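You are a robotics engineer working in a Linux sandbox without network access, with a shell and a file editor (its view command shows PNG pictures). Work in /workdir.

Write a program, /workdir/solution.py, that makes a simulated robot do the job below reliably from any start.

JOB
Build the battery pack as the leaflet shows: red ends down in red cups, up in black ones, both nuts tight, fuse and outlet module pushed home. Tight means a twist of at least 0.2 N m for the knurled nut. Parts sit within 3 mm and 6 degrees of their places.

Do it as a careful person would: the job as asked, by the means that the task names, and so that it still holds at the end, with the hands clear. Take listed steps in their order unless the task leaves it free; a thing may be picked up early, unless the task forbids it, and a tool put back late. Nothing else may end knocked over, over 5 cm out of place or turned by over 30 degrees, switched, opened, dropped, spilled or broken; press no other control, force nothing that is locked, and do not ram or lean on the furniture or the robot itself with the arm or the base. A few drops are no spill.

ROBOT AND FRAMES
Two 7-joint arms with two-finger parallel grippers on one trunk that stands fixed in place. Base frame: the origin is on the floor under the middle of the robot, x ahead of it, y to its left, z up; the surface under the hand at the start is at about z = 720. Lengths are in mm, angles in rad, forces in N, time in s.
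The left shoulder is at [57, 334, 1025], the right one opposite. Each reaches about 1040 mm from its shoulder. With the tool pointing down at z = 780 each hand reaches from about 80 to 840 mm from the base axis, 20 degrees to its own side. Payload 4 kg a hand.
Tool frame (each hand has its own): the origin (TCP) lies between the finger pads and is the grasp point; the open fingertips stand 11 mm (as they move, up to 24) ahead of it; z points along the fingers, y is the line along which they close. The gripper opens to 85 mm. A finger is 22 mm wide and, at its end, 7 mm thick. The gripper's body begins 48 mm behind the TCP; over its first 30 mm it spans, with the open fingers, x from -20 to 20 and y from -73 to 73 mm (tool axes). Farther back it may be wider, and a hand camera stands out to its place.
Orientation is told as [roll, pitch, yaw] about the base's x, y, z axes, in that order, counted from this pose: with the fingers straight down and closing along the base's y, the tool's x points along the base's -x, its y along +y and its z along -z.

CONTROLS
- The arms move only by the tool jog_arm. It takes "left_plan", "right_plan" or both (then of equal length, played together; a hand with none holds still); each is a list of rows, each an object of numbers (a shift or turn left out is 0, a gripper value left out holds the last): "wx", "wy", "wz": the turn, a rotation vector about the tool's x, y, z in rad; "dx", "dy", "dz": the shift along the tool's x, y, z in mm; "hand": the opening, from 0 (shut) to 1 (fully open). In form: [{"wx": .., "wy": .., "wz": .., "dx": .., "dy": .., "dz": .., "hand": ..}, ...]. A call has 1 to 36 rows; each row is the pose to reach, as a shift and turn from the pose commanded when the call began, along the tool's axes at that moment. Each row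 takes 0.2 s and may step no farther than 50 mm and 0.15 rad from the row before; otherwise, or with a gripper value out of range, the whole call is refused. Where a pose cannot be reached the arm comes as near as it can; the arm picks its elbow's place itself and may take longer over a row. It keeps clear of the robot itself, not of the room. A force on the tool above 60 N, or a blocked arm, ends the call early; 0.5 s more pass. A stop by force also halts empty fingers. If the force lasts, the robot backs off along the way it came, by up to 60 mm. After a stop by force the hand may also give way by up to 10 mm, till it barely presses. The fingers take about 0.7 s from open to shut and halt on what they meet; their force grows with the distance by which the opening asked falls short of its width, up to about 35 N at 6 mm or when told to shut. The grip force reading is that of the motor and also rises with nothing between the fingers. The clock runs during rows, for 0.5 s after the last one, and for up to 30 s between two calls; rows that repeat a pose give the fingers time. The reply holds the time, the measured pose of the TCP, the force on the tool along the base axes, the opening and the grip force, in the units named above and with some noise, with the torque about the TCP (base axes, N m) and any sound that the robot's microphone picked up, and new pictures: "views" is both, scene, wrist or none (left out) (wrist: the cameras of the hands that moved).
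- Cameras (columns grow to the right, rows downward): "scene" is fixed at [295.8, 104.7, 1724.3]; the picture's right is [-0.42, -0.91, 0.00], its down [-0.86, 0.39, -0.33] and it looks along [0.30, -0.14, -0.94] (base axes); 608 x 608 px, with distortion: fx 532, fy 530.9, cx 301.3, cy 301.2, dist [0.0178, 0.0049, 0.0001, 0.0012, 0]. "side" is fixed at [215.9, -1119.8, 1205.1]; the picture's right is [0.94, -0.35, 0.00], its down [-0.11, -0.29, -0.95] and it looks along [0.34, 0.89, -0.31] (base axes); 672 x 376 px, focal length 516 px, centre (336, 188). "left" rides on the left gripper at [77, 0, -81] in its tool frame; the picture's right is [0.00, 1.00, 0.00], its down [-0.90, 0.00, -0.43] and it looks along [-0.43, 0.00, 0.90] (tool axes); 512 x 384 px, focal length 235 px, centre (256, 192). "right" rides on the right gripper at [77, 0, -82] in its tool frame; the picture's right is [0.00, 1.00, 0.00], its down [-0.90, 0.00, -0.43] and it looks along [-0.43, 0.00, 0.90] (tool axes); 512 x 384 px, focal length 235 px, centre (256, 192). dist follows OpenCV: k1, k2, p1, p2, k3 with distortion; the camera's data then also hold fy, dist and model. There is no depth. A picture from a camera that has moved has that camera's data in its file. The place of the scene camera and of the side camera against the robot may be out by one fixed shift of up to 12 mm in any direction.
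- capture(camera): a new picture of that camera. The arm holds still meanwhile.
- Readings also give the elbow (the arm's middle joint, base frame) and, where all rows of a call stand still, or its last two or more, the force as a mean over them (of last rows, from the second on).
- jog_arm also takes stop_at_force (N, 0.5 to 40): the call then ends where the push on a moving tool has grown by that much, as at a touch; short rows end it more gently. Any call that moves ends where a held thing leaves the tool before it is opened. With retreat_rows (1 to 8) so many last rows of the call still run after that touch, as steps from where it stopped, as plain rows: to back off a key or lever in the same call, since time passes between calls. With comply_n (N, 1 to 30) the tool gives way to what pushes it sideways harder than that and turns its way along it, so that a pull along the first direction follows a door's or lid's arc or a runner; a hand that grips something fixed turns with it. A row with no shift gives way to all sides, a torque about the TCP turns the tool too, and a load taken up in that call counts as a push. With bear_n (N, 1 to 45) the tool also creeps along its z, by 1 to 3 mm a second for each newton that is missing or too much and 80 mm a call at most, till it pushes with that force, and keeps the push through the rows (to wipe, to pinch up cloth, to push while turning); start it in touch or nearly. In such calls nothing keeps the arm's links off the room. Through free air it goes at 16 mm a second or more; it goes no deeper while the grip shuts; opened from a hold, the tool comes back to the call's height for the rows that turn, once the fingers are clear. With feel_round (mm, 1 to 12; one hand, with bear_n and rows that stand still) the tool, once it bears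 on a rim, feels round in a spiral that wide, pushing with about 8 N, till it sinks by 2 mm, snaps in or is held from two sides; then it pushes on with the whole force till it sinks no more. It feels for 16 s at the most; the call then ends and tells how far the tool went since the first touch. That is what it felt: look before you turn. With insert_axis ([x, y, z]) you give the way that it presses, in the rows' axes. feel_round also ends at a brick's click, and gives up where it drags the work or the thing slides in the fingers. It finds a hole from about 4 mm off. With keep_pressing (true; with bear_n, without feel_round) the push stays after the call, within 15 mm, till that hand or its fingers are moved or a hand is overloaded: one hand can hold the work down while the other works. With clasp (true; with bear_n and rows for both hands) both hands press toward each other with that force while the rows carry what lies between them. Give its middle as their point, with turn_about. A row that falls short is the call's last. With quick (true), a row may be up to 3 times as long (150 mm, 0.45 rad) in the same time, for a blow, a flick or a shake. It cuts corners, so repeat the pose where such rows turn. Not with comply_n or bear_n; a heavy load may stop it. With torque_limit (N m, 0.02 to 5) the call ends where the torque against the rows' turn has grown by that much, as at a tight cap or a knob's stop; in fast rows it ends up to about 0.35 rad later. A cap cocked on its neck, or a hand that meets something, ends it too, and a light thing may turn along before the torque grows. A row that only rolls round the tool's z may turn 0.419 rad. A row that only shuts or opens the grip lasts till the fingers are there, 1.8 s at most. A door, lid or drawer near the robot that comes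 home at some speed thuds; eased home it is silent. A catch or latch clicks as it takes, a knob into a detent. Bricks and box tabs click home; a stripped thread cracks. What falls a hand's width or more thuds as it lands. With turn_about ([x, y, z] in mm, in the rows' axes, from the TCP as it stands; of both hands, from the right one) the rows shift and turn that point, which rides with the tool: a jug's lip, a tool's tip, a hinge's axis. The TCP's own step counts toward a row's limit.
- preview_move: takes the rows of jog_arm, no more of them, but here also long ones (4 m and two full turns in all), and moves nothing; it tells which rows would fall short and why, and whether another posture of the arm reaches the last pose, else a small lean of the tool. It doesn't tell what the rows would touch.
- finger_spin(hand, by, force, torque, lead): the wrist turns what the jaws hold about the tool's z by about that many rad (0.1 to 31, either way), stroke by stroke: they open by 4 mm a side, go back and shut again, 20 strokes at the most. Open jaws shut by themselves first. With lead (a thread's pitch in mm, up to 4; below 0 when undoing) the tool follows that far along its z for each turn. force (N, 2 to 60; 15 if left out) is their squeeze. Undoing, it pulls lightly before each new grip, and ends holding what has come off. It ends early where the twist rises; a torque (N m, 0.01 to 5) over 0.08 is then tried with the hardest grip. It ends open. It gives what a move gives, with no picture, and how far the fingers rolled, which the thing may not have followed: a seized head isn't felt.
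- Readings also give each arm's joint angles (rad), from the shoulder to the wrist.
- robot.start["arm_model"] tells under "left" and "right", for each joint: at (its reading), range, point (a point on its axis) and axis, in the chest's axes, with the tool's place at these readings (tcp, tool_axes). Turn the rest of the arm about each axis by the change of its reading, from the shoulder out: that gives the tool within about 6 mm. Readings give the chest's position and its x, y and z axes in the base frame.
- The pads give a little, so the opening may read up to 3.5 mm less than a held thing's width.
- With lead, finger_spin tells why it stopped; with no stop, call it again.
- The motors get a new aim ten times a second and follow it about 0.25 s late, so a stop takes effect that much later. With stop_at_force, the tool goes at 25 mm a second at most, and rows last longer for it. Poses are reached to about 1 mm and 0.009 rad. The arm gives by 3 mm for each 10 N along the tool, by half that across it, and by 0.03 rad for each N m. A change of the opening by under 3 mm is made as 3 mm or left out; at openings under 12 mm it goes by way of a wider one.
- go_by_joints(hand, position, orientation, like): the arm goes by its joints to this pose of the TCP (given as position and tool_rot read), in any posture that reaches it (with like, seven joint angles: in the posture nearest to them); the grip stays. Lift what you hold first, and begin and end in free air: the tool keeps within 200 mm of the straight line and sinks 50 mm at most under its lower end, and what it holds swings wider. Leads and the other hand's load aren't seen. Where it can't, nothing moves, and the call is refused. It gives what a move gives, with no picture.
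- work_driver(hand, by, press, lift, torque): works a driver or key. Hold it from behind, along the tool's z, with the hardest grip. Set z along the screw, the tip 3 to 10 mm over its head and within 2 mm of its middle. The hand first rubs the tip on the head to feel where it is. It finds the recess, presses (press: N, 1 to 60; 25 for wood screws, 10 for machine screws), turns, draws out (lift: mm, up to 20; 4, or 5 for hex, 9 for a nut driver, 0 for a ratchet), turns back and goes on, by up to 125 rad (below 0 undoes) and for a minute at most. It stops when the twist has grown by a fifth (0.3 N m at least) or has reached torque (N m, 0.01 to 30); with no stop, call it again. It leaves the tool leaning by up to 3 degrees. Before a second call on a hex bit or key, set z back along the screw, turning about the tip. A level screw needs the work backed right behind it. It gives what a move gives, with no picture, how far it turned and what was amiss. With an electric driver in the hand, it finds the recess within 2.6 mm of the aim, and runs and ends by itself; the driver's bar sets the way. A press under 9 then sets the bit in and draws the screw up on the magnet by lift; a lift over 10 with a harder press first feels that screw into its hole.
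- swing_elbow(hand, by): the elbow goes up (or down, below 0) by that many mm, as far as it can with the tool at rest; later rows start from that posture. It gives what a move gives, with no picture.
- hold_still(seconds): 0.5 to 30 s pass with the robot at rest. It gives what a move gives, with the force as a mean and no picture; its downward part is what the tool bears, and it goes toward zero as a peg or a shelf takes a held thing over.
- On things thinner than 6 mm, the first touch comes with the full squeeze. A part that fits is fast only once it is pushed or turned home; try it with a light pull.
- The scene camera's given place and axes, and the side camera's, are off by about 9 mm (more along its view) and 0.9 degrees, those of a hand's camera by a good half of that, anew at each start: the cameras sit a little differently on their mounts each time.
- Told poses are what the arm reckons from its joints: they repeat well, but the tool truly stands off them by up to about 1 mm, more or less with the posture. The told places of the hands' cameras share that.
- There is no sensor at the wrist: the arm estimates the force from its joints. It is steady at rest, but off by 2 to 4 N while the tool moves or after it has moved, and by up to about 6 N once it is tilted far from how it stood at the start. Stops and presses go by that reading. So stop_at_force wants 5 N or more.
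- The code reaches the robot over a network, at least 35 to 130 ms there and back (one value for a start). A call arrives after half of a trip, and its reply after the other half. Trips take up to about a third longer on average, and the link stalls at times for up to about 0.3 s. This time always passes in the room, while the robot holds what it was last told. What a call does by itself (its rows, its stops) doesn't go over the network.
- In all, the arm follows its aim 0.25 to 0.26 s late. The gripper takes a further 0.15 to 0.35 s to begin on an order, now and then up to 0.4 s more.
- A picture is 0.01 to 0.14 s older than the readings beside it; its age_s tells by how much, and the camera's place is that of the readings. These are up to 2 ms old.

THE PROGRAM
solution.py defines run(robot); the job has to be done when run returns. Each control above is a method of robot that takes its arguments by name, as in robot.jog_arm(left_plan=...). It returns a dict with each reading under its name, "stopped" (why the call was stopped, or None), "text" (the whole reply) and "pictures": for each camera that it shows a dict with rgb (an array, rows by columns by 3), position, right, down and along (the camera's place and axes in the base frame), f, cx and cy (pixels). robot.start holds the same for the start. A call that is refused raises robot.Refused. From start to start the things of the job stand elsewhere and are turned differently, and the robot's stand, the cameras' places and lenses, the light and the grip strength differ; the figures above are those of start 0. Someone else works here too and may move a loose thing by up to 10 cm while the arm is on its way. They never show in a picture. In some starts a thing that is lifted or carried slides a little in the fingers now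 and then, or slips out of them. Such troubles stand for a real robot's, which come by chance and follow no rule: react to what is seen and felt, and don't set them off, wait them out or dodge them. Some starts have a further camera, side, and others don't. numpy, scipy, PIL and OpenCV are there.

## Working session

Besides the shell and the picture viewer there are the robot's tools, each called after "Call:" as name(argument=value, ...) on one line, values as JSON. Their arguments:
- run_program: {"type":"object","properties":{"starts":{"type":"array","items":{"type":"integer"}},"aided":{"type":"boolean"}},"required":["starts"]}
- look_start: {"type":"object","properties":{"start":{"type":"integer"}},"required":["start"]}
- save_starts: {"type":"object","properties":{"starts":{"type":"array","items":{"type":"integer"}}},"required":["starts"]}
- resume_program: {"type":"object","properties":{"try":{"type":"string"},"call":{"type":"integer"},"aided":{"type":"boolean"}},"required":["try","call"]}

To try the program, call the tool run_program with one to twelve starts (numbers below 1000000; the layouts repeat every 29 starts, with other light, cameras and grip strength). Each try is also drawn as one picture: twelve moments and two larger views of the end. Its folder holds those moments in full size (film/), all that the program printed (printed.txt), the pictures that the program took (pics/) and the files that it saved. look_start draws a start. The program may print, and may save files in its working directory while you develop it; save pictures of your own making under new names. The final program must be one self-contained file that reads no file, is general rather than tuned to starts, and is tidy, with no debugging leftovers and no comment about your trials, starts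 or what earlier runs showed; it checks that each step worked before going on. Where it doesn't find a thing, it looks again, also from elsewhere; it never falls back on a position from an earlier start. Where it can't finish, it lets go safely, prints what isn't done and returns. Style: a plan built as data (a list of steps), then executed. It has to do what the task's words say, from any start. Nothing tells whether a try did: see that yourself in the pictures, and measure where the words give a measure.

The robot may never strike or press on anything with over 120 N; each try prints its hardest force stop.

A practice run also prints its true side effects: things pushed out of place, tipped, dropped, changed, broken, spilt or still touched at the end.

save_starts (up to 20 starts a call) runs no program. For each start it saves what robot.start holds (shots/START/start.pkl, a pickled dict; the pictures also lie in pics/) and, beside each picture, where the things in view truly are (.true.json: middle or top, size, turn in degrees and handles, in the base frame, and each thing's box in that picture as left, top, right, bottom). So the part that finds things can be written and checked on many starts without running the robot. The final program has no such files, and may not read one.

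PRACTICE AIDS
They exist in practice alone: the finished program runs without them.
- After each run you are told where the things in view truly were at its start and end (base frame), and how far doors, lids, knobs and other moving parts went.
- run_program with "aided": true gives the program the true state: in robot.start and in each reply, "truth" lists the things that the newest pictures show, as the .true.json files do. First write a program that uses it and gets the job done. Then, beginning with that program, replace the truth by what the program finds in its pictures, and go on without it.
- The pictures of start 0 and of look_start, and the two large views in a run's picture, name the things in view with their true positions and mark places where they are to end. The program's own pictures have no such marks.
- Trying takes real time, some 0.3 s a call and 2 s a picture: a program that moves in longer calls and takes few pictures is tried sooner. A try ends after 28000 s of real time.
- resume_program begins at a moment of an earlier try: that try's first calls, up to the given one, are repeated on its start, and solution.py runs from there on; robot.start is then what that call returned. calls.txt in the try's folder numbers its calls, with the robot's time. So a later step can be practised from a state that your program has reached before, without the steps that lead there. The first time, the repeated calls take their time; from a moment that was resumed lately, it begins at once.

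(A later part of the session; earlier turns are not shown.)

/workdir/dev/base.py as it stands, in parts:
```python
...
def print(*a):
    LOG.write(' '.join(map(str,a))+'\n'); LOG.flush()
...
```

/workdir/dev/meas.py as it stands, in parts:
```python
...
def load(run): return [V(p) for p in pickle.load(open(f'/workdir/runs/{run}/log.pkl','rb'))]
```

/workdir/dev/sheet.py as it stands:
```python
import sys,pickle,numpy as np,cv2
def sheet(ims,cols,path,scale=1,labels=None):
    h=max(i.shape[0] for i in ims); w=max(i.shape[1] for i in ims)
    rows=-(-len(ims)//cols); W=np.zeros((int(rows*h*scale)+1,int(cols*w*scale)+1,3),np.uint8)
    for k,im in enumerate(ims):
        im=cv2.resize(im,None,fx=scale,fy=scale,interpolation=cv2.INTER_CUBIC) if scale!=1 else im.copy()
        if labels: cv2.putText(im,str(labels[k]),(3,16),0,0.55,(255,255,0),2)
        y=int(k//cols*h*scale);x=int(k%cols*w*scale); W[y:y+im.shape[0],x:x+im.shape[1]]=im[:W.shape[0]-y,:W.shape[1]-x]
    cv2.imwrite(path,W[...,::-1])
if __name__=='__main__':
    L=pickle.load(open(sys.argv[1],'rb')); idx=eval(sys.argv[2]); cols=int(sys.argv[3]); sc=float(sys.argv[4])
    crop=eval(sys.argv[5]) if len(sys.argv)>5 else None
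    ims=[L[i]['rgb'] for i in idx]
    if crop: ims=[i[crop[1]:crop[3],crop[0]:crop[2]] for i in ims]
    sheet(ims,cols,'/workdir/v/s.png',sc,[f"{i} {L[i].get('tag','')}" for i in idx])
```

Call:
run_program(starts=[0,1,2,3,4,8,9,13,14,16,17,21])

```text
start 0: the program ran to its end; ended at 70 s after 39 calls; force stops 0; side effects: none; picture: runs/006_start0/film.png
truly, at the start (base frame, mm): lithium cell middle [638.0, 276.0, 764.0], turned 136.0 degrees; lithium cell middle [821.0, 348.0, 764.0], turned -117.0 degrees; lithium cell middle [576.0, 271.0, 764.0], turned -151.0 degrees; lithium cell middle [624.0, 120.0, 764.0], turned -120.0 degrees; lithium cell middle [499.0, 244.0, 764.0], turned 104.0 degrees; lithium cell middle [566.0, 393.0, 729.0], turned -179.0 degrees; lithium cell middle [806.0, 218.0, 764.0], turned -4.0 degrees; lithium cell middle [799.0, 10.0, 764.0], turned 70.0 degrees; spacer sleeve middle [625.0, 207.0, 760.0], turned -143.0 degrees; spacer sleeve middle [760.0, 234.0, 760.0], turned -135.0 degrees; cell holder middle [550.0, 90.0, 750.0], turned -90.0 degrees; red link middle [770.0, -200.0, 737.0], turned -90.0 degrees; blue link middle [750.0, -327.0, 737.0], turned 114.0 degrees; black link middle [603.0, -222.0, 737.0], turned 171.0 degrees; protection board middle [670.0, -300.0, 752.0], turned -90.0 degrees; knurled nut middle [550.0, -70.0, 739.0], turned -90.0 degrees
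truly, at the end (base frame, mm): lithium cell middle [638.0, 276.0, 764.0], turned 136.0 degrees; lithium cell middle [821.0, 348.0, 764.0], turned -117.0 degrees; lithium cell middle [576.0, 271.0, 764.0], turned -151.0 degrees; lithium cell middle [624.0, 120.0, 764.0], turned -120.0 degrees; lithium cell middle [499.0, 244.0, 764.0], turned 104.0 degrees; lithium cell middle [566.0, 393.0, 729.0], turned -179.0 degrees; lithium cell middle [806.0, 218.0, 764.0], turned -4.0 degrees; lithium cell middle [799.0, 10.0, 764.0], turned 70.0 degrees; spacer sleeve middle [625.0, 207.0, 760.0], turned -143.0 degrees; spacer sleeve middle [760.0, 234.0, 760.0], turned -135.0 degrees; cell holder middle [550.0, 90.0, 750.0], turned -90.0 degrees; red link middle [770.0, -200.0, 737.0], turned -90.0 degrees; blue link middle [750.0, -327.0, 737.0], turned 114.0 degrees; black link middle [603.0, -222.0, 737.0], turned 171.0 degrees; protection board middle [670.0, -300.0, 752.0], turned -90.0 degrees; knurled nut middle [550.0, -70.0, 739.0], turned -90.0 degrees

start 1: the program ran to its end; ended at 75 s after 39 calls; force stops 0; side effects: none; picture: runs/006_start1/film.png
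truly, at the start (base frame, mm): lithium cell middle [540.0, 287.0, 764.0], turned -154.0 degrees; lithium cell middle [768.0, 280.0, 764.0], turned 167.0 degrees; lithium cell middle [822.0, 269.0, 764.0], turned 157.0 degrees; lithium cell middle [822.0, 64.0, 764.0], turned -80.0 degrees; lithium cell middle [607.0, 123.0, 764.0], turned 90.0 degrees; lithium cell middle [815.0, 110.0, 764.0], turned -86.0 degrees; lithium cell middle [499.0, 267.0, 764.0], turned 44.0 degrees; lithium cell middle [597.0, -136.0, 764.0], turned 113.0 degrees; spacer sleeve middle [676.0, 164.0, 760.0], turned 78.0 degrees; spacer sleeve middle [642.0, 240.0, 760.0], turned 2.0 degrees; cell holder middle [550.0, 40.0, 750.0], turned -90.0 degrees; red link middle [612.0, -193.0, 737.0], turned -83.0 degrees; blue link middle [754.0, -286.0, 737.0], turned -101.0 degrees; black link middle [762.0, -375.0, 737.0], turned -62.0 degrees; protection board middle [670.0, -350.0, 752.0], turned -90.0 degrees; knurled nut middle [531.0, -314.0, 739.0], turned 153.0 degrees
truly, at the end (base frame, mm): lithium cell middle [540.0, 287.0, 764.0], turned -154.0 degrees; lithium cell middle [768.0, 280.0, 764.0], turned 167.0 degrees; lithium cell middle [822.0, 269.0, 764.0], turned 157.0 degrees; lithium cell middle [822.0, 64.0, 764.0], turned -80.0 degrees; lithium cell middle [607.0, 123.0, 764.0], turned 90.0 degrees; lithium cell middle [815.0, 110.0, 764.0], turned -86.0 degrees; lithium cell middle [499.0, 267.0, 764.0], turned 44.0 degrees; lithium cell middle [597.0, -136.0, 764.0], turned 113.0 degrees; spacer sleeve middle [676.0, 164.0, 760.0], turned 78.0 degrees; spacer sleeve middle [642.0, 240.0, 760.0], turned 2.0 degrees; cell holder middle [550.0, 40.0, 750.0], turned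 -90.0 degrees; red link middle [612.0, -193.0, 737.0], turned -83.0 degrees; blue link middle [754.0, -286.0, 737.0], turned -101.0 degrees; black link middle [762.0, -375.0, 737.0], turned -62.0 degrees; protection board middle [670.0, -350.0, 752.0], turned -90.0 degrees; knurled nut middle [531.0, -314.0, 739.0], turned 153.0 degrees

start 2: the program ran to its end; ended at 73 s after 39 calls; force stops 0; side effects: none; picture: runs/006_start2/film.png
truly, at the start (base frame, mm): lithium cell middle [753.0, 322.0, 764.0], turned -37.0 degrees; lithium cell middle [497.0, 178.0, 764.0], turned 8.0 degrees; lithium cell middle [633.0, 201.0, 764.0], turned 30.0 degrees; lithium cell middle [846.0, -92.0, 752.0], turned -124.0 degrees; lithium cell middle [697.0, 224.0, 764.0], turned 57.0 degrees; lithium cell middle [637.0, 287.0, 764.0], turned -126.0 degrees; lithium cell middle [810.0, 195.0, 764.0], turned -37.0 degrees; lithium cell middle [663.0, 121.0, 764.0], turned -136.0 degrees; spacer sleeve middle [519.0, 238.0, 760.0], turned 83.0 degrees; spacer sleeve middle [561.0, 352.0, 760.0], turned 64.0 degrees; cell holder middle [550.0, 90.0, 750.0], turned -90.0 degrees; red link middle [721.0, -172.0, 737.0], turned -93.0 degrees; blue link middle [770.0, -270.0, 737.0], turned -90.0 degrees; black link middle [770.0, -340.0, 737.0], turned -90.0 degrees; protection board middle [670.0, -300.0, 752.0], turned -90.0 degrees; knurled nut middle [550.0, -70.0, 739.0], turned -90.0 degrees
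truly, at the end (base frame, mm): lithium cell middle [753.0, 322.0, 764.0], turned -37.0 degrees; lithium cell middle [497.0, 178.0, 764.0], turned 8.0 degrees; lithium cell middle [633.0, 201.0, 764.0], turned 30.0 degrees; lithium cell middle [846.0, -92.0, 752.0], turned -124.0 degrees; lithium cell middle [697.0, 224.0, 764.0], turned 57.0 degrees; lithium cell middle [637.0, 287.0, 764.0], turned -126.0 degrees; lithium cell middle [810.0, 195.0, 764.0], turned -37.0 degrees; lithium cell middle [663.0, 121.0, 764.0], turned -136.0 degrees; spacer sleeve middle [519.0, 238.0, 760.0], turned 83.0 degrees; spacer sleeve middle [561.0, 352.0, 760.0], turned 64.0 degrees; cell holder middle [550.0, 90.0, 750.0], turned -90.0 degrees; red link middle [721.0, -172.0, 737.0], turned -93.0 degrees; blue link middle [770.0, -270.0, 737.0], turned -90.0 degrees; black link middle [770.0, -340.0, 737.0], turned -90.0 degrees; protection board middle [670.0, -300.0, 752.0], turned -90.0 degrees; knurled nut middle [550.0, -70.0, 739.0], turned -90.0 degrees

start 3: the program ran to its end; ended at 74 s after 39 calls; force stops 0; side effects: none; picture: runs/006_start3/film.png
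truly, at the start (base frame, mm): lithium cell middle [656.0, 180.0, 764.0], turned -65.0 degrees; lithium cell middle [864.0, 73.0, 729.0], turned 89.0 degrees; lithium cell middle [637.0, 144.0, 764.0], turned 5.0 degrees; lithium cell middle [637.0, -46.0, 764.0], turned -92.0 degrees; lithium cell middle [630.0, 58.0, 764.0], turned -161.0 degrees; lithium cell middle [741.0, 195.0, 764.0], turned -122.0 degrees; lithium cell middle [556.0, 251.0, 764.0], turned -39.0 degrees; lithium cell middle [845.0, -205.0, 752.0], turned 54.0 degrees; spacer sleeve middle [744.0, 62.0, 760.0], turned -58.0 degrees; spacer sleeve middle [615.0, 94.0, 760.0], turned 140.0 degrees; cell holder middle [550.0, -10.0, 750.0], turned -90.0 degrees; red link middle [718.0, -271.0, 737.0], turned 75.0 degrees; blue link middle [751.0, -371.0, 737.0], turned 79.0 degrees; black link middle [770.0, -440.0, 737.0], turned -90.0 degrees; protection board middle [670.0, -400.0, 752.0], turned -90.0 degrees; knurled nut middle [821.0, -314.0, 739.0], turned -10.0 degrees
truly, at the end (base frame, mm): lithium cell middle [656.0, 180.0, 764.0], turned -65.0 degrees; lithium cell middle [864.0, 73.0, 729.0], turned 89.0 degrees; lithium cell middle [637.0, 144.0, 764.0], turned 5.0 degrees; lithium cell middle [637.0, -46.0, 764.0], turned -92.0 degrees; lithium cell middle [630.0, 58.0, 764.0], turned -161.0 degrees; lithium cell middle [741.0, 195.0, 764.0], turned -122.0 degrees; lithium cell middle [556.0, 251.0, 764.0], turned -39.0 degrees; lithium cell middle [845.0, -205.0, 752.0], turned 54.0 degrees; spacer sleeve middle [744.0, 62.0, 760.0], turned -58.0 degrees; spacer sleeve middle [615.0, 94.0, 760.0], turned 140.0 degrees; cell holder middle [550.0, -10.0, 750.0], turned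 -90.0 degrees; red link middle [718.0, -271.0, 737.0], turned 75.0 degrees; blue link middle [751.0, -371.0, 737.0], turned 79.0 degrees; black link middle [770.0, -440.0, 737.0], turned -90.0 degrees; protection board middle [670.0, -400.0, 752.0], turned -90.0 degrees; knurled nut middle [821.0, -314.0, 739.0], turned -10.0 degrees

start 4: the program ran to its end; ended at 76 s after 39 calls; force stops 0; side effects: none; picture: runs/006_start4/film.png
truly, at the start (base frame, mm): lithium cell middle [629.0, 290.0, 764.0], turned 81.0 degrees; lithium cell middle [503.0, 188.0, 764.0], turned -132.0 degrees; lithium cell middle [809.0, 122.0, 764.0], turned 0.0 degrees; lithium cell middle [614.0, -92.0, 764.0], turned 45.0 degrees; lithium cell middle [866.0, 239.0, 729.0], turned -87.0 degrees; lithium cell middle [580.0, 209.0, 764.0], turned -87.0 degrees; lithium cell middle [651.0, 179.0, 764.0], turned -133.0 degrees; lithium cell middle [824.0, -4.0, 764.0], turned -18.0 degrees; spacer sleeve middle [497.0, 128.0, 760.0], turned 66.0 degrees; spacer sleeve middle [643.0, 112.0, 760.0], turned -68.0 degrees; cell holder middle [550.0, 40.0, 750.0], turned -90.0 degrees; red link middle [736.0, -227.0, 737.0], turned -152.0 degrees; blue link middle [770.0, -320.0, 737.0], turned -90.0 degrees; black link middle [770.0, -390.0, 737.0], turned -90.0 degrees; protection board middle [670.0, -350.0, 752.0], turned -90.0 degrees; knurled nut middle [564.0, -223.0, 739.0], turned -2.0 degrees
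truly, at the end (base frame, mm): lithium cell middle [629.0, 290.0, 764.0], turned 81.0 degrees; lithium cell middle [503.0, 188.0, 764.0], turned -132.0 degrees; lithium cell middle [809.0, 122.0, 764.0], turned 0.0 degrees; lithium cell middle [614.0, -92.0, 764.0], turned 45.0 degrees; lithium cell middle [866.0, 239.0, 729.0], turned -87.0 degrees; lithium cell middle [580.0, 209.0, 764.0], turned -87.0 degrees; lithium cell middle [651.0, 179.0, 764.0], turned -133.0 degrees; lithium cell middle [824.0, -4.0, 764.0], turned -18.0 degrees; spacer sleeve middle [497.0, 128.0, 760.0], turned 66.0 degrees; spacer sleeve middle [643.0, 112.0, 760.0], turned -68.0 degrees; cell holder middle [550.0, 40.0, 750.0], turned -90.0 degrees; red link middle [736.0, -227.0, 737.0], turned -152.0 degrees; blue link middle [770.0, -320.0, 737.0], turned -90.0 degrees; black link middle [770.0, -390.0, 737.0], turned -90.0 degrees; protection board middle [670.0, -350.0, 752.0], turned -90.0 degrees; knurled nut middle [564.0, -223.0, 739.0], turned -2.0 degrees

start 8: the program ran to its end; ended at 73 s after 39 calls; force stops 0; side effects: none; picture: runs/006_start8/film.png
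truly, at the start (base frame, mm): lithium cell middle [622.0, 203.0, 764.0], turned -68.0 degrees; lithium cell middle [733.0, 260.0, 764.0], turned 120.0 degrees; lithium cell middle [660.0, 320.0, 752.0], turned 72.0 degrees; lithium cell middle [786.0, 11.0, 764.0], turned -43.0 degrees; lithium cell middle [510.0, 258.0, 764.0], turned -163.0 degrees; lithium cell middle [655.0, 279.0, 764.0], turned -174.0 degrees; lithium cell middle [673.0, 242.0, 764.0], turned 166.0 degrees; lithium cell middle [638.0, -91.0, 764.0], turned 83.0 degrees; spacer sleeve middle [695.0, 345.0, 727.0], turned -6.0 degrees; spacer sleeve middle [553.0, 219.0, 760.0], turned 135.0 degrees; cell holder middle [550.0, 40.0, 750.0], turned -90.0 degrees; red link middle [770.0, -250.0, 737.0], turned -90.0 degrees; blue link middle [760.0, -353.0, 737.0], turned 89.0 degrees; black link middle [617.0, -204.0, 737.0], turned -56.0 degrees; protection board middle [670.0, -350.0, 752.0], turned -90.0 degrees; knurled nut middle [511.0, -296.0, 739.0], turned 33.0 degrees
truly, at the end (base frame, mm): lithium cell middle [622.0, 203.0, 764.0], turned -68.0 degrees; lithium cell middle [733.0, 260.0, 764.0], turned 120.0 degrees; lithium cell middle [660.0, 320.0, 752.0], turned 72.0 degrees; lithium cell middle [786.0, 11.0, 764.0], turned -43.0 degrees; lithium cell middle [510.0, 258.0, 764.0], turned -163.0 degrees; lithium cell middle [655.0, 279.0, 764.0], turned -174.0 degrees; lithium cell middle [673.0, 242.0, 764.0], turned 166.0 degrees; lithium cell middle [638.0, -91.0, 764.0], turned 83.0 degrees; spacer sleeve middle [695.0, 345.0, 727.0], turned -6.0 degrees; spacer sleeve middle [553.0, 219.0, 760.0], turned 135.0 degrees; cell holder middle [550.0, 40.0, 750.0], turned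 -90.0 degrees; red link middle [770.0, -250.0, 737.0], turned -90.0 degrees; blue link middle [760.0, -353.0, 737.0], turned 89.0 degrees; black link middle [617.0, -204.0, 737.0], turned -56.0 degrees; protection board middle [670.0, -350.0, 752.0], turned -90.0 degrees; knurled nut middle [511.0, -296.0, 739.0], turned 33.0 degrees

start 9: the program ran to its end; ended at 73 s after 39 calls; force stops 0; side effects: none; picture: runs/006_start9/film.png
truly, at the start (base frame, mm): lithium cell middle [817.0, 119.0, 764.0], turned -34.0 degrees; lithium cell middle [662.0, 116.0, 764.0], turned -26.0 degrees; lithium cell middle [659.0, 226.0, 764.0], turned -53.0 degrees; lithium cell middle [846.0, 9.0, 752.0], turned -61.0 degrees; lithium cell middle [780.0, 120.0, 764.0], turned 93.0 degrees; lithium cell middle [500.0, 200.0, 764.0], turned -143.0 degrees; lithium cell middle [750.0, 154.0, 764.0], turned -6.0 degrees; lithium cell middle [875.0, -199.0, 752.0], turned 36.0 degrees; spacer sleeve middle [492.0, 25.0, 760.0], turned 67.0 degrees; spacer sleeve middle [597.0, 243.0, 760.0], turned 143.0 degrees; cell holder middle [550.0, -10.0, 750.0], turned -90.0 degrees; red link middle [770.0, -300.0, 737.0], turned -90.0 degrees; blue link middle [770.0, -370.0, 737.0], turned -90.0 degrees; black link middle [770.0, -440.0, 737.0], turned -90.0 degrees; protection board middle [670.0, -400.0, 752.0], turned -90.0 degrees; knurled nut middle [550.0, -170.0, 739.0], turned -90.0 degrees
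truly, at the end (base frame, mm): lithium cell middle [817.0, 119.0, 764.0], turned -34.0 degrees; lithium cell middle [662.0, 116.0, 764.0], turned -26.0 degrees; lithium cell middle [659.0, 226.0, 764.0], turned -53.0 degrees; lithium cell middle [846.0, 9.0, 752.0], turned -61.0 degrees; lithium cell middle [780.0, 120.0, 764.0], turned 93.0 degrees; lithium cell middle [500.0, 200.0, 764.0], turned -143.0 degrees; lithium cell middle [750.0, 154.0, 764.0], turned -6.0 degrees; lithium cell middle [875.0, -199.0, 752.0], turned 36.0 degrees; spacer sleeve middle [492.0, 25.0, 760.0], turned 67.0 degrees; spacer sleeve middle [597.0, 243.0, 760.0], turned 143.0 degrees; cell holder middle [550.0, -10.0, 750.0], turned -90.0 degrees; red link middle [770.0, -300.0, 737.0], turned -90.0 degrees; blue link middle [770.0, -370.0, 737.0], turned -90.0 degrees; black link middle [770.0, -440.0, 737.0], turned -90.0 degrees; protection board middle [670.0, -400.0, 752.0], turned -90.0 degrees; knurled nut middle [550.0, -170.0, 739.0], turned -90.0 degrees

start 13: the program ran to its end; ended at 74 s after 39 calls; force stops 0; side effects: none; picture: runs/006_start13/film.png
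truly, at the start (base frame, mm): lithium cell middle [741.0, 205.0, 764.0], turned -135.0 degrees; lithium cell middle [640.0, 385.0, 764.0], turned 58.0 degrees; lithium cell middle [806.0, 359.0, 764.0], turned -36.0 degrees; lithium cell middle [638.0, 147.0, 764.0], turned 141.0 degrees; lithium cell middle [577.0, 256.0, 764.0], turned -91.0 degrees; lithium cell middle [866.0, 311.0, 729.0], turned 88.0 degrees; lithium cell middle [729.0, 397.0, 764.0], turned 144.0 degrees; lithium cell middle [871.0, -25.0, 752.0], turned 23.0 degrees; spacer sleeve middle [532.0, 263.0, 760.0], turned 90.0 degrees; spacer sleeve middle [651.0, 282.0, 760.0], turned 113.0 degrees; cell holder middle [550.0, 140.0, 750.0], turned -90.0 degrees; red link middle [770.0, -150.0, 737.0], turned -90.0 degrees; blue link middle [770.0, -220.0, 737.0], turned -90.0 degrees; black link middle [770.0, -290.0, 737.0], turned -90.0 degrees; protection board middle [670.0, -250.0, 752.0], turned -90.0 degrees; knurled nut middle [550.0, -20.0, 739.0], turned -90.0 degrees
truly, at the end (base frame, mm): lithium cell middle [741.0, 205.0, 764.0], turned -135.0 degrees; lithium cell middle [640.0, 385.0, 764.0], turned 58.0 degrees; lithium cell middle [806.0, 359.0, 764.0], turned -36.0 degrees; lithium cell middle [638.0, 147.0, 764.0], turned 141.0 degrees; lithium cell middle [577.0, 256.0, 764.0], turned -91.0 degrees; lithium cell middle [866.0, 311.0, 729.0], turned 88.0 degrees; lithium cell middle [729.0, 397.0, 764.0], turned 144.0 degrees; lithium cell middle [871.0, -25.0, 752.0], turned 23.0 degrees; spacer sleeve middle [532.0, 263.0, 760.0], turned 90.0 degrees; spacer sleeve middle [651.0, 282.0, 760.0], turned 113.0 degrees; cell holder middle [550.0, 140.0, 750.0], turned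 -90.0 degrees; red link middle [770.0, -150.0, 737.0], turned -90.0 degrees; blue link middle [770.0, -220.0, 737.0], turned -90.0 degrees; black link middle [770.0, -290.0, 737.0], turned -90.0 degrees; protection board middle [670.0, -250.0, 752.0], turned -90.0 degrees; knurled nut middle [550.0, -20.0, 739.0], turned -90.0 degrees

start 14: the program ran to its end; ended at 72 s after 39 calls; force stops 0; side effects: none; picture: runs/006_start14/film.png
truly, at the start (base frame, mm): lithium cell middle [672.0, 298.0, 764.0], turned -172.0 degrees; lithium cell middle [544.0, 185.0, 764.0], turned 61.0 degrees; lithium cell middle [691.0, 229.0, 764.0], turned -120.0 degrees; lithium cell middle [677.0, 46.0, 764.0], turned -47.0 degrees; lithium cell middle [792.0, 182.0, 764.0], turned 140.0 degrees; lithium cell middle [668.0, 140.0, 764.0], turned 157.0 degrees; lithium cell middle [652.0, 248.0, 764.0], turned 62.0 degrees; lithium cell middle [822.0, 4.0, 764.0], turned 66.0 degrees; spacer sleeve middle [600.0, 351.0, 727.0], turned 2.0 degrees; spacer sleeve middle [827.0, 144.0, 760.0], turned 42.0 degrees; cell holder middle [550.0, 40.0, 750.0], turned -90.0 degrees; red link middle [770.0, -250.0, 737.0], turned -90.0 degrees; blue link middle [788.0, -308.0, 737.0], turned -9.0 degrees; black link middle [770.0, -390.0, 737.0], turned -90.0 degrees; protection board middle [670.0, -350.0, 752.0], turned -90.0 degrees; knurled nut middle [550.0, -120.0, 739.0], turned -90.0 degrees
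truly, at the end (base frame, mm): lithium cell middle [672.0, 298.0, 764.0], turned -172.0 degrees; lithium cell middle [544.0, 185.0, 764.0], turned 61.0 degrees; lithium cell middle [691.0, 229.0, 764.0], turned -120.0 degrees; lithium cell middle [677.0, 46.0, 764.0], turned -47.0 degrees; lithium cell middle [792.0, 182.0, 764.0], turned 140.0 degrees; lithium cell middle [668.0, 140.0, 764.0], turned 157.0 degrees; lithium cell middle [652.0, 248.0, 764.0], turned 62.0 degrees; lithium cell middle [822.0, 4.0, 764.0], turned 66.0 degrees; spacer sleeve middle [600.0, 351.0, 727.0], turned 2.0 degrees; spacer sleeve middle [827.0, 144.0, 760.0], turned 42.0 degrees; cell holder middle [550.0, 40.0, 750.0], turned -90.0 degrees; red link middle [770.0, -250.0, 737.0], turned -90.0 degrees; blue link middle [788.0, -308.0, 737.0], turned -9.0 degrees; black link middle [770.0, -390.0, 737.0], turned -90.0 degrees; protection board middle [670.0, -350.0, 752.0], turned -90.0 degrees; knurled nut middle [550.0, -120.0, 739.0], turned -90.0 degrees

start 16: the program ran to its end; ended at 73 s after 39 calls; force stops 0; side effects: none; picture: runs/006_start16/film.png
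truly, at the start (base frame, mm): lithium cell middle [791.0, 117.0, 764.0], turned -78.0 degrees; lithium cell middle [499.0, 144.0, 764.0], turned 86.0 degrees; lithium cell middle [592.0, 133.0, 764.0], turned 42.0 degrees; lithium cell middle [619.0, -225.0, 764.0], turned -128.0 degrees; lithium cell middle [649.0, 67.0, 764.0], turned -10.0 degrees; lithium cell middle [808.0, 27.0, 764.0], turned 31.0 degrees; lithium cell middle [501.0, 180.0, 764.0], turned 14.0 degrees; lithium cell middle [868.0, -98.0, 752.0], turned 9.0 degrees; spacer sleeve middle [491.0, -5.0, 760.0], turned 106.0 degrees; spacer sleeve middle [536.0, 145.0, 760.0], turned 51.0 degrees; cell holder middle [550.0, -60.0, 750.0], turned -90.0 degrees; red link middle [748.0, -330.0, 737.0], turned 97.0 degrees; blue link middle [786.0, -426.0, 737.0], turned -141.0 degrees; black link middle [770.0, -490.0, 737.0], turned -90.0 degrees; protection board middle [670.0, -450.0, 752.0], turned -90.0 degrees; knurled nut middle [539.0, -331.0, 739.0], turned 61.0 degrees
truly, at the end (base frame, mm): lithium cell middle [791.0, 117.0, 764.0], turned -78.0 degrees; lithium cell middle [499.0, 144.0, 764.0], turned 86.0 degrees; lithium cell middle [592.0, 133.0, 764.0], turned 42.0 degrees; lithium cell middle [619.0, -225.0, 764.0], turned -128.0 degrees; lithium cell middle [649.0, 67.0, 764.0], turned -10.0 degrees; lithium cell middle [808.0, 27.0, 764.0], turned 31.0 degrees; lithium cell middle [501.0, 180.0, 764.0], turned 14.0 degrees; lithium cell middle [868.0, -98.0, 752.0], turned 9.0 degrees; spacer sleeve middle [491.0, -5.0, 760.0], turned 106.0 degrees; spacer sleeve middle [536.0, 145.0, 760.0], turned 51.0 degrees; cell holder middle [550.0, -60.0, 750.0], turned -90.0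 degrees; red link middle [748.0, -330.0, 737.0], turned 97.0 degrees; blue link middle [786.0, -426.0, 737.0], turned -141.0 degrees; black link middle [770.0, -490.0, 737.0], turned -90.0 degrees; protection board middle [670.0, -450.0, 752.0], turned -90.0 degrees; knurled nut middle [539.0, -331.0, 739.0], turned 61.0 degrees

start 17: the program ran to its end; ended at 74 s after 39 calls; force stops 0; side effects: none; picture: runs/006_start17/film.png
truly, at the start (base frame, mm): lithium cell middle [737.0, 342.0, 735.0], turned -169.0 degrees; lithium cell middle [516.0, 189.0, 764.0], turned -119.0 degrees; lithium cell middle [734.0, 181.0, 764.0], turned 89.0 degrees; lithium cell middle [812.0, -92.0, 764.0], turned 170.0 degrees; lithium cell middle [605.0, 139.0, 764.0], turned 16.0 degrees; lithium cell middle [671.0, 200.0, 764.0], turned 114.0 degrees; lithium cell middle [821.0, 174.0, 764.0], turned 26.0 degrees; lithium cell middle [652.0, 2.0, 764.0], turned 155.0 degrees; spacer sleeve middle [590.0, 354.0, 727.0], turned -153.0 degrees; spacer sleeve middle [720.0, 236.0, 760.0], turned -165.0 degrees; cell holder middle [550.0, 40.0, 750.0], turned -90.0 degrees; red link middle [770.0, -250.0, 737.0], turned -90.0 degrees; blue link middle [755.0, -327.0, 737.0], turned -30.0 degrees; black link middle [770.0, -390.0, 737.0], turned -90.0 degrees; protection board middle [670.0, -350.0, 752.0], turned -90.0 degrees; knurled nut middle [514.0, -282.0, 739.0], turned -177.0 degrees
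truly, at the end (base frame, mm): lithium cell middle [737.0, 342.0, 735.0], turned -169.0 degrees; lithium cell middle [516.0, 189.0, 764.0], turned -119.0 degrees; lithium cell middle [734.0, 181.0, 764.0], turned 89.0 degrees; lithium cell middle [812.0, -92.0, 764.0], turned 170.0 degrees; lithium cell middle [605.0, 139.0, 764.0], turned 16.0 degrees; lithium cell middle [671.0, 200.0, 764.0], turned 114.0 degrees; lithium cell middle [821.0, 174.0, 764.0], turned 26.0 degrees; lithium cell middle [652.0, 2.0, 764.0], turned 155.0 degrees; spacer sleeve middle [590.0, 354.0, 727.0], turned -153.0 degrees; spacer sleeve middle [720.0, 236.0, 760.0], turned -165.0 degrees; cell holder middle [550.0, 40.0, 750.0], turned -90.0 degrees; red link middle [770.0, -250.0, 737.0], turned -90.0 degrees; blue link middle [755.0, -327.0, 737.0], turned -30.0 degrees; black link middle [770.0, -390.0, 737.0], turned -90.0 degrees; protection board middle [670.0, -350.0, 752.0], turned -90.0 degrees; knurled nut middle [514.0, -282.0, 739.0], turned -177.0 degrees

start 21: the program ran to its end; ended at 70 s after 39 calls; force stops 0; side effects: none; picture: runs/006_start21/film.png
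truly, at the start (base frame, mm): lithium cell middle [828.0, 234.0, 764.0], turned 122.0 degrees; lithium cell middle [579.0, 212.0, 764.0], turned -179.0 degrees; lithium cell middle [628.0, 158.0, 764.0], turned -107.0 degrees; lithium cell middle [863.0, -90.0, 732.0], turned 135.0 degrees; lithium cell middle [683.0, 218.0, 764.0], turned -47.0 degrees; lithium cell middle [749.0, 297.0, 764.0], turned -10.0 degrees; lithium cell middle [640.0, 324.0, 752.0], turned -100.0 degrees; lithium cell middle [646.0, -102.0, 764.0], turned -9.0 degrees; spacer sleeve middle [743.0, 145.0, 760.0], turned -178.0 degrees; spacer sleeve middle [612.0, 123.0, 760.0], turned -36.0 degrees; cell holder middle [550.0, 40.0, 750.0], turned -90.0 degrees; red link middle [789.0, -274.0, 737.0], turned 142.0 degrees; blue link middle [622.0, -188.0, 737.0], turned -79.0 degrees; black link middle [770.0, -390.0, 737.0], turned -90.0 degrees; protection board middle [670.0, -350.0, 752.0], turned -90.0 degrees; knurled nut middle [538.0, -129.0, 739.0], turned 60.0 degrees
truly, at the end (base frame, mm): lithium cell middle [828.0, 234.0, 764.0], turned 122.0 degrees; lithium cell middle [579.0, 212.0, 764.0], turned -179.0 degrees; lithium cell middle [628.0, 158.0, 764.0], turned -107.0 degrees; lithium cell middle [863.0, -90.0, 732.0], turned 135.0 degrees; lithium cell middle [683.0, 218.0, 764.0], turned -47.0 degrees; lithium cell middle [749.0, 297.0, 764.0], turned -10.0 degrees; lithium cell middle [640.0, 324.0, 752.0], turned -100.0 degrees; lithium cell middle [646.0, -102.0, 764.0], turned -9.0 degrees; spacer sleeve middle [743.0, 145.0, 760.0], turned -178.0 degrees; spacer sleeve middle [612.0, 123.0, 760.0], turned -36.0 degrees; cell holder middle [550.0, 40.0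, 750.0], turned -90.0 degrees; red link middle [789.0, -274.0, 737.0], turned 142.0 degrees; blue link middle [622.0, -188.0, 737.0], turned -79.0 degrees; black link middle [770.0, -390.0, 737.0], turned -90.0 degrees; protection board middle [670.0, -350.0, 752.0], turned -90.0 degrees; knurled nut middle [538.0, -129.0, 739.0], turned 60.0 degrees
```

```bash
cd /workdir; ls runs; cat runs/006_start9/log.txt | cut -c1-170; tail -qn1 runs/006_*/log.txt
```

```text
003_start0
004_start1
004_start10
004_start21
004_start6
005_start1
005_start2
005_start21
006_start0
006_start1
006_start13
006_start14
006_start16
006_start17
006_start2
006_start21
006_start3
006_start4
006_start8
006_start9
left gj [ 420  420 1000] err [ 0.1 -0.1 -0.2] [0.   0.11 0.  ] q [-1.22  0.65 -1.6   1.79  0.66  1.41  2.64] dq [ 0.05  0.03  0.05 -0.03  0.03 -0.01  0.01] move 1.2 dt 3.
  real 10.6 sim 3.7 gj
right gj [ 555. -380.  948.] err [ 0.5 -0.2  0.2] [0.11 0.   0.  ] q [-0.74  0.82 -1.24  1.47  0.78  1.4   2.61] dq [ 0.03  0.01  0.04 -0.03 -0.   -0.01  0.02] move 0.2 d
  real 3.9 sim 1.2 gj
  real 4.1 sim 1.1 call
  real 4.0 sim 0.0 shot
right gj [ 584. -175.  942.] err [ 0.6 -0.  -0.1] [-0.01  0.01 -0.02] q [-0.31  0.86 -1.2   1.4   0.83  1.33  2.69] dq [ 0.02  0.04 -0.   -0.03  0.03  0.01 -0.01] move 0.
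  real 6.1 sim 2.1 gj
  real 3.5 sim 1.3 call
  real 3.3 sim 0.0 shot
right gj [ 690. -348.  930.] err [-0.2  0.5  0.1] [-0.08 -0.22  0.14] q [-0.13  0.89  0.    0.87 -0.21  1.42 -1.41] dq [-0.   -0.    0.    0.01  0.   -0.01  0.01] move 4.
  real 40.4 sim 12.5 gj
  real 5.3 sim 1.1 call
  real 2.7 sim 0.0 shot
right gj [ 711. -174.  955.] err [-0.2 -0.3 -0.2] [0.11 0.26 0.11] q [ 0.04  0.66 -0.27  1.33  0.1   0.74  0.16] dq [-0.02  0.01 -0.02 -0.01  0.02  0.01 -0.  ] move 1.6 d
  real 13.7 sim 5.4 gj
  real 5.3 sim 1.1 call
  real 2.8 sim 0.0 shot
right gj [ 728. -390.  955.] err [-0.   1.4  0.2] [ 0.1  -0.1   0.03] q [-0.11  0.64  0.    1.34 -0.07  0.73  0.15] dq [-0. -0. -0.  0. -0. -0.  0.] move 0.3 dt 2.3
  real 6.8 sim 2.3 gj
  real 3.9 sim 1.1 call
  real 2.2 sim 0.0 shot
right gj [ 555. -300.  937.] err [ 0.4 -0.3 -0.1] [ 0.11 -0.23 -0.28] q [ 0.08  0.34  0.    1.89  0.05  0.56 -0.12] dq [-0.   -0.    0.    0.   -0.01 -0.01  0.01] move 0.
  real 9.3 sim 3.0 gj
  real 4.9 sim 1.1 call
  real 2.2 sim 0.0 shot
right gj [ 420 -480 1000] err [ 0.2 -0.5  0.3] [-0.11 -0.08 -0.05] q [-0.45  0.14  0.    1.88 -0.09  0.97  0.5 ] dq [ 0.05 -0.    0.07  0.   -0.01  0.    0.02] move 0.6 d
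  real 8.3 sim 2.6 gj
left gj [555. 280. 948.] err [ 0.2 -0.1  0. ] [-0.17  0.29  0.17] q [-0.39  0.65 -0.84  1.47  0.5   1.24  2.63] dq [ 0.01  0.03  0.01 -0.03  0.    0.01  0.  ] move 0.8 dt
  real 12.0 sim 3.0 gj
  real 4.5 sim 1.1 call
  real 4.2 sim 0.0 shot
left gj [584.  75. 942.] err [-0.4 -0.7 -0.3] [ 0.26 -0.11 -0.3 ] q [ 0.    0.82 -0.95  1.25  0.69  1.3   2.66] dq [ 0.03  0.01  0.04 -0.02 -0.01 -0.01  0.01] move 0.4 dt
  real 5.7 sim 1.9 gj
  real 2.8 sim 1.1 call
  real 2.5 sim 0.0 shot
left gj [690. 248. 930.] err [ 0.4  0.  -0.2] [-0.2  -0.11 -0.27] q [ 0.03  0.87  0.    0.9  -0.21  1.37 -1.55] dq [ 0.01 -0.    0.04  0.   -0.03  0.    0.02] move 4.2 dt
  real 42.0 sim 13.0 gj
  real 4.4 sim 1.1 call
  real 2.7 sim 0.0 shot
left gj [711.  74. 955.] err [0.1 0.4 0.2] [ 0.08  0.17 -0.13] q [ 0.23  0.72 -0.25  1.22  0.2   0.79 -0.06] dq [-0.01  0.01 -0.02 -0.02  0.02  0.01 -0.  ] move 1.5 dt 5.
  real 15.3 sim 5.2 gj
  real 4.3 sim 1.1 call
  real 1.9 sim 0.0 shot
left gj [728. 290. 955.] err [ 0.3  0.6 -0.6] [-0.1   0.08 -0.07] q [ 0.07  0.64  0.    1.35  0.05  0.72 -0.1 ] dq [-0.01  0.   -0.01 -0.   -0.    0.    0.  ] move 0.3 dt
  real 4.2 sim 1.5 gj
  real 2.7 sim 1.1 call
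  real 2.0 sim 0.0 shot
left gj [555. 200. 937.] err [-0.5 -0.4  0.3] [ 0.    0.   -0.21] q [ 0.32  0.38  0.    1.82  0.19  0.61 -0.46] dq [ 0.02 -0.    0.03  0.   -0.03 -0.    0.03] move 0.5 dt
  real 7.1 sim 2.1 gj
  real 4.8 sim 1.1 call
  real 1.7 sim 0.0 shot
  real 3.0 sim 0.0 shot
270.92689538002014
251.5873794555664
288.6162865161896
262.5753161907196
255.4679651260376
291.4906761646271
291.86904549598694
295.3094449043274
264.86825919151306
278.19055342674255
274.31829476356506
289.4794797897339
270.92689538002014
```

```bash
cd /workdir; python3 dev/sheet.py runs/006_start2/log.pkl "range(12)" 4 0.95
```

```text
(no output)
```

View /workdir/v/s.png

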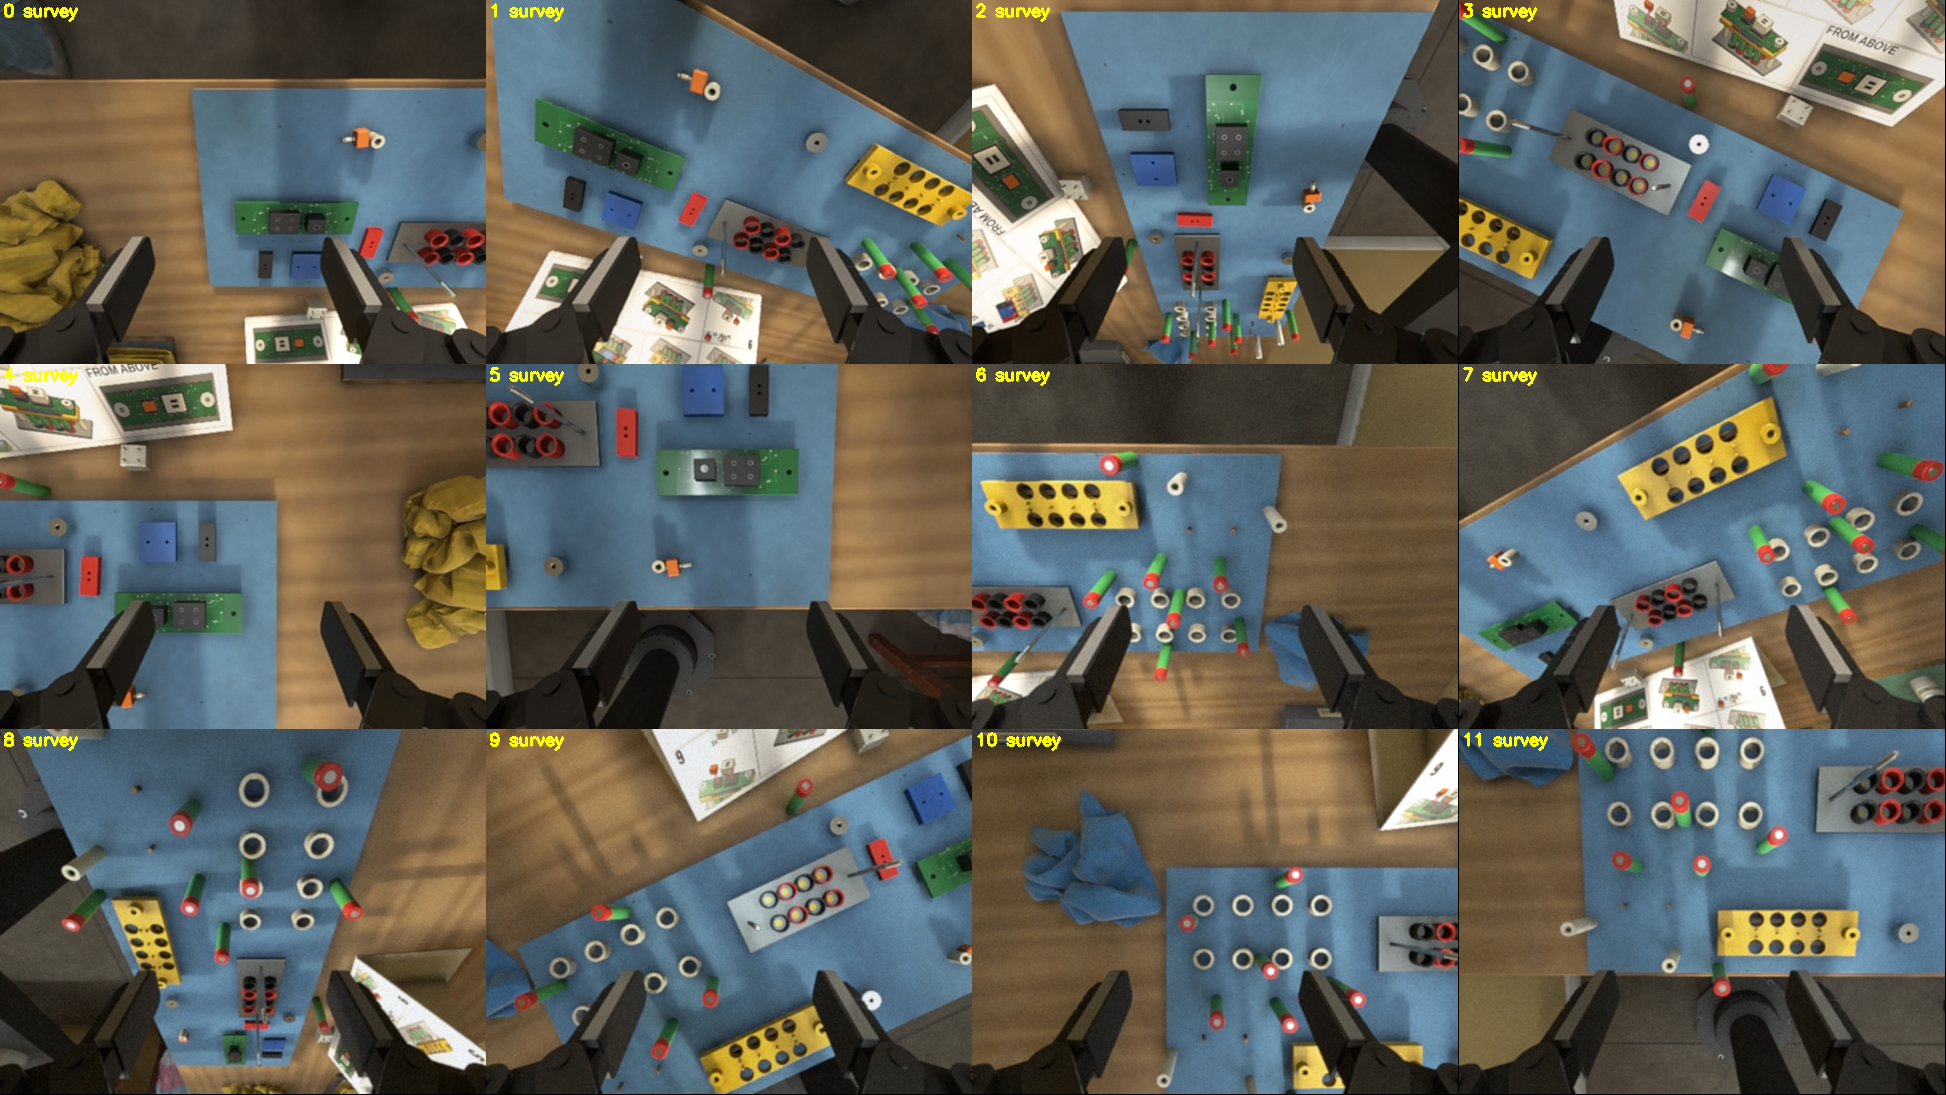

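```bash
cd /workdir; python3 - <<'E'
import sys,pickle,glob
sys.path.insert(0,'dev')
from sheet import sheet
ims=[];lab=[]
for s in (0,1,3,4,8,9,13,14,16,17,21,2):
    L=pickle.load(open(f'runs/006_start{s}/log.pkl','rb')); i=4 if s%2 else 9
    ims.append(L[i]['rgb']); lab.append(s)
sheet(ims,4,'v/a.png',0.95,lab)
E
```

```text
(no output)
```

View /workdir/v/a.png

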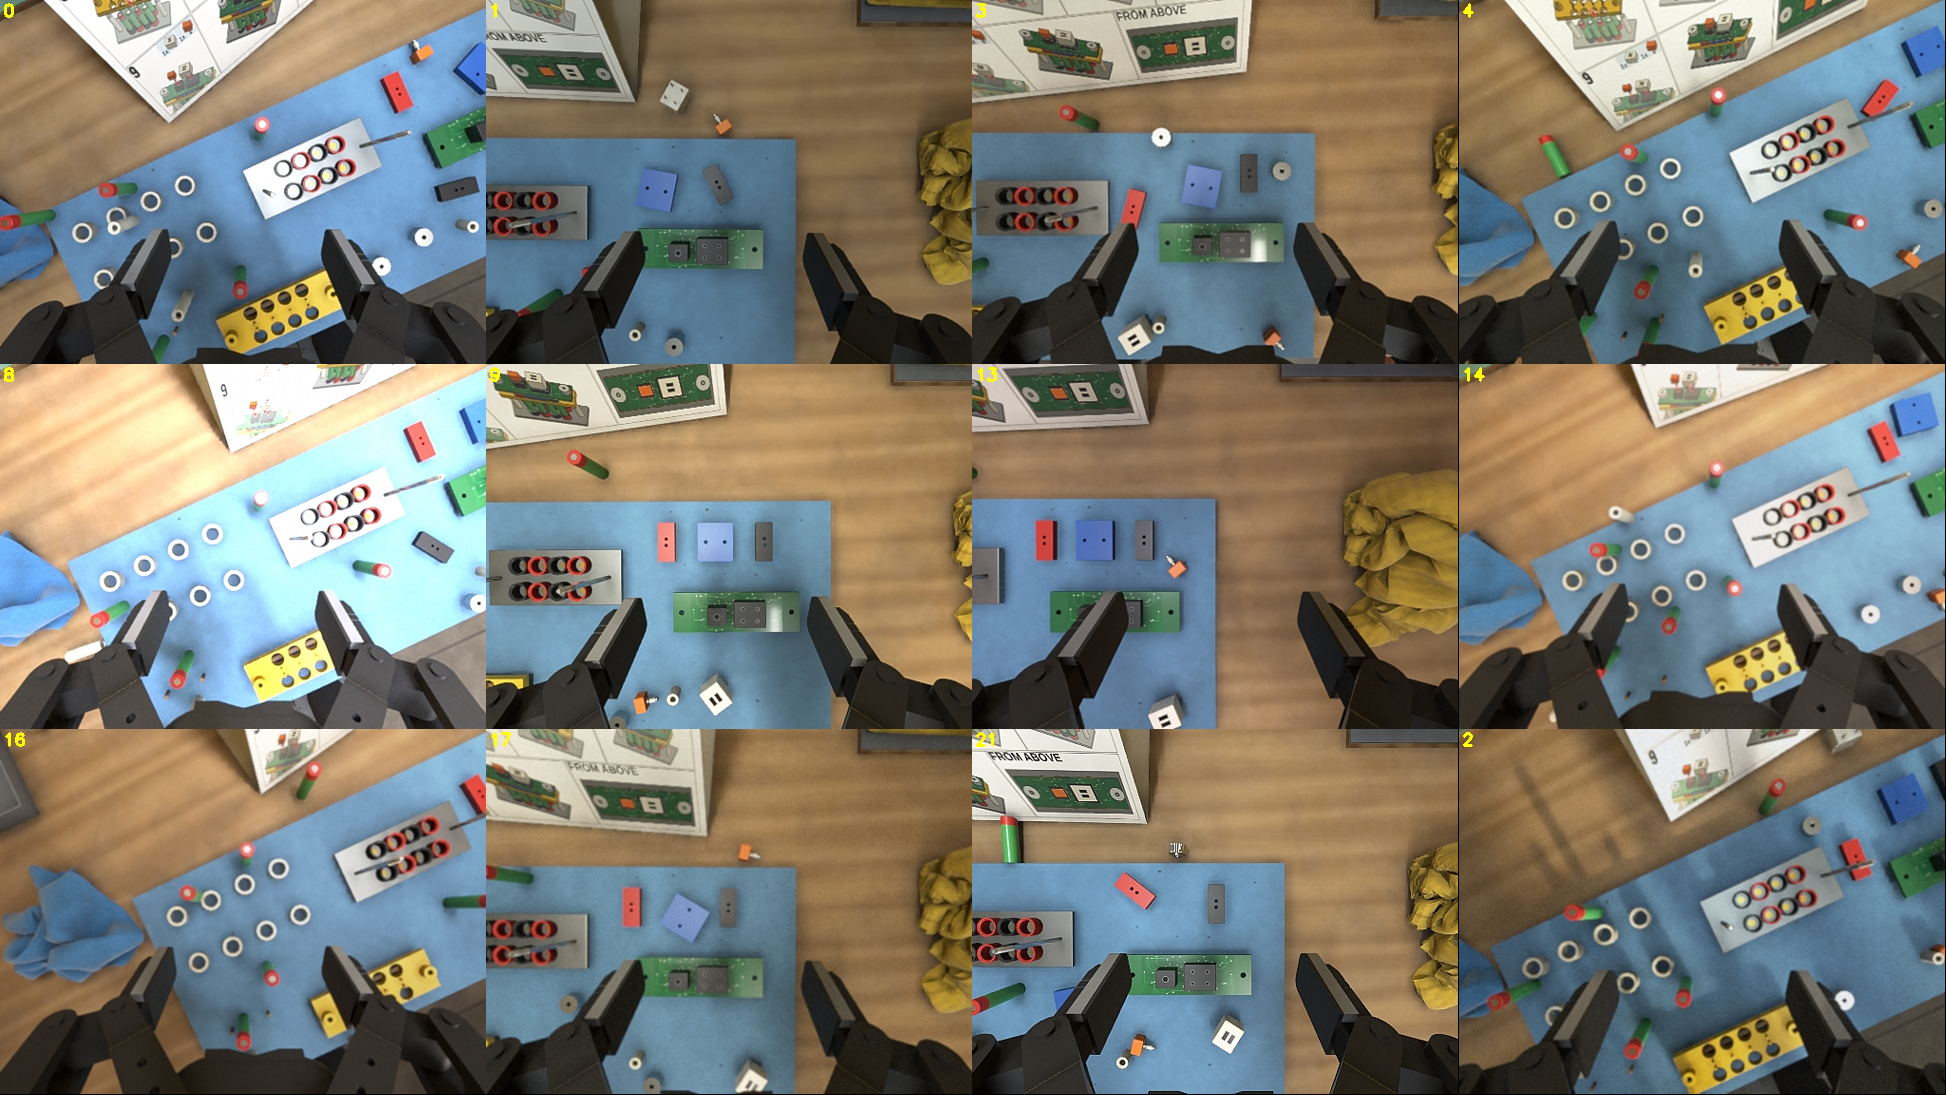

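```bash
cd /workdir; python3 - <<'E'
import pickle,cv2,numpy as np
def med(im):
    h=cv2.cvtColor(im.astype(np.float32)/255,cv2.COLOR_RGB2HSV); m=(h[...,0]>185)&(h[...,0]<225)&(h[...,1]>.2)&(h[...,2]>.2); w=(h[...,0]>15)&(h[...,0]<42)&(h[...,1]>.2)&(h[...,2]>.25)
    g=im.astype(np.float32); n=g-cv2.GaussianBlur(g,(0,0),1.5)
    return np.median(im[m],0).astype(int),np.median(im[w],0).astype(int),round(float(np.median(np.abs(n[m]))),1)
for s in (2,8):
    for l in pickle.load(open(f'runs/006_start{s}/log.pkl','rb'))[:12:2]: print(s,l['cam'],*med(l['rgb']))
A=[]
for s in range(40):
    st=pickle.load(open(f'shots/{s}/start.pkl','rb'))
    for h in('left','right'): m,w,n=med(st['pictures'][h]['rgb']); A.append(np.r_[m,w,n])
A=np.array(A); np.set_printoptions(precision=2,suppress=True,linewidth=200)
F=np.c_[A[:,1],A[:,0]/A[:,1],A[:,2]/A[:,1],A[:,3]/A[:,0],A[:,4]/A[:,1],A[:,5]/A[:,2],A[:,6]]
print(np.percentile(F,[0,5,25,50,75,95,100],axis=0))
E
python3 dev/sheet.py runs/005_start1/log.pkl "[21,22,23,24,26,28]" 3 1.25
```

```text
2 right [ 86 115 135] [127  99  66] 0.7
2 right [ 96 127 146] [121  97  64] 0.7
2 right [ 86 115 138] [128  99  67] 0.7
2 left [ 84 116 140] [105  84  56] 1.5
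2 left [ 75 103 124] [118  94  66] 1.4
2 left [ 79 108 131] [108  86  59] 1.5
8 right [ 89 138 192] [138 125  99] 1.1
8 right [ 79 124 173] [119 108  89] 1.0
8 right [ 88 136 188] [128 116  94] 1.1
8 left [163 221 254] [198 157 115] 1.4
8 left [160 216 254] [234 190 147] 1.3
8 left [159 214 254] [197 157 117] 1.6
[[100.     0.64   1.11   0.71   0.47   0.33   0.7 ]
 [113.9    0.71   1.14   0.75   0.5    0.33   0.99]
 [137.75   0.73   1.16   1.03   0.62   0.36   1.18]
 [148.5    0.74   1.19   1.17   0.69   0.41   1.4 ]
 [167.25   0.76   1.21   1.38   0.81   0.48   1.7 ]
 [199.5    0.78   1.26   1.54   0.9    0.52   1.9 ]
 [228.     0.81   1.38   1.61   0.94   0.54   2.3 ]]
```

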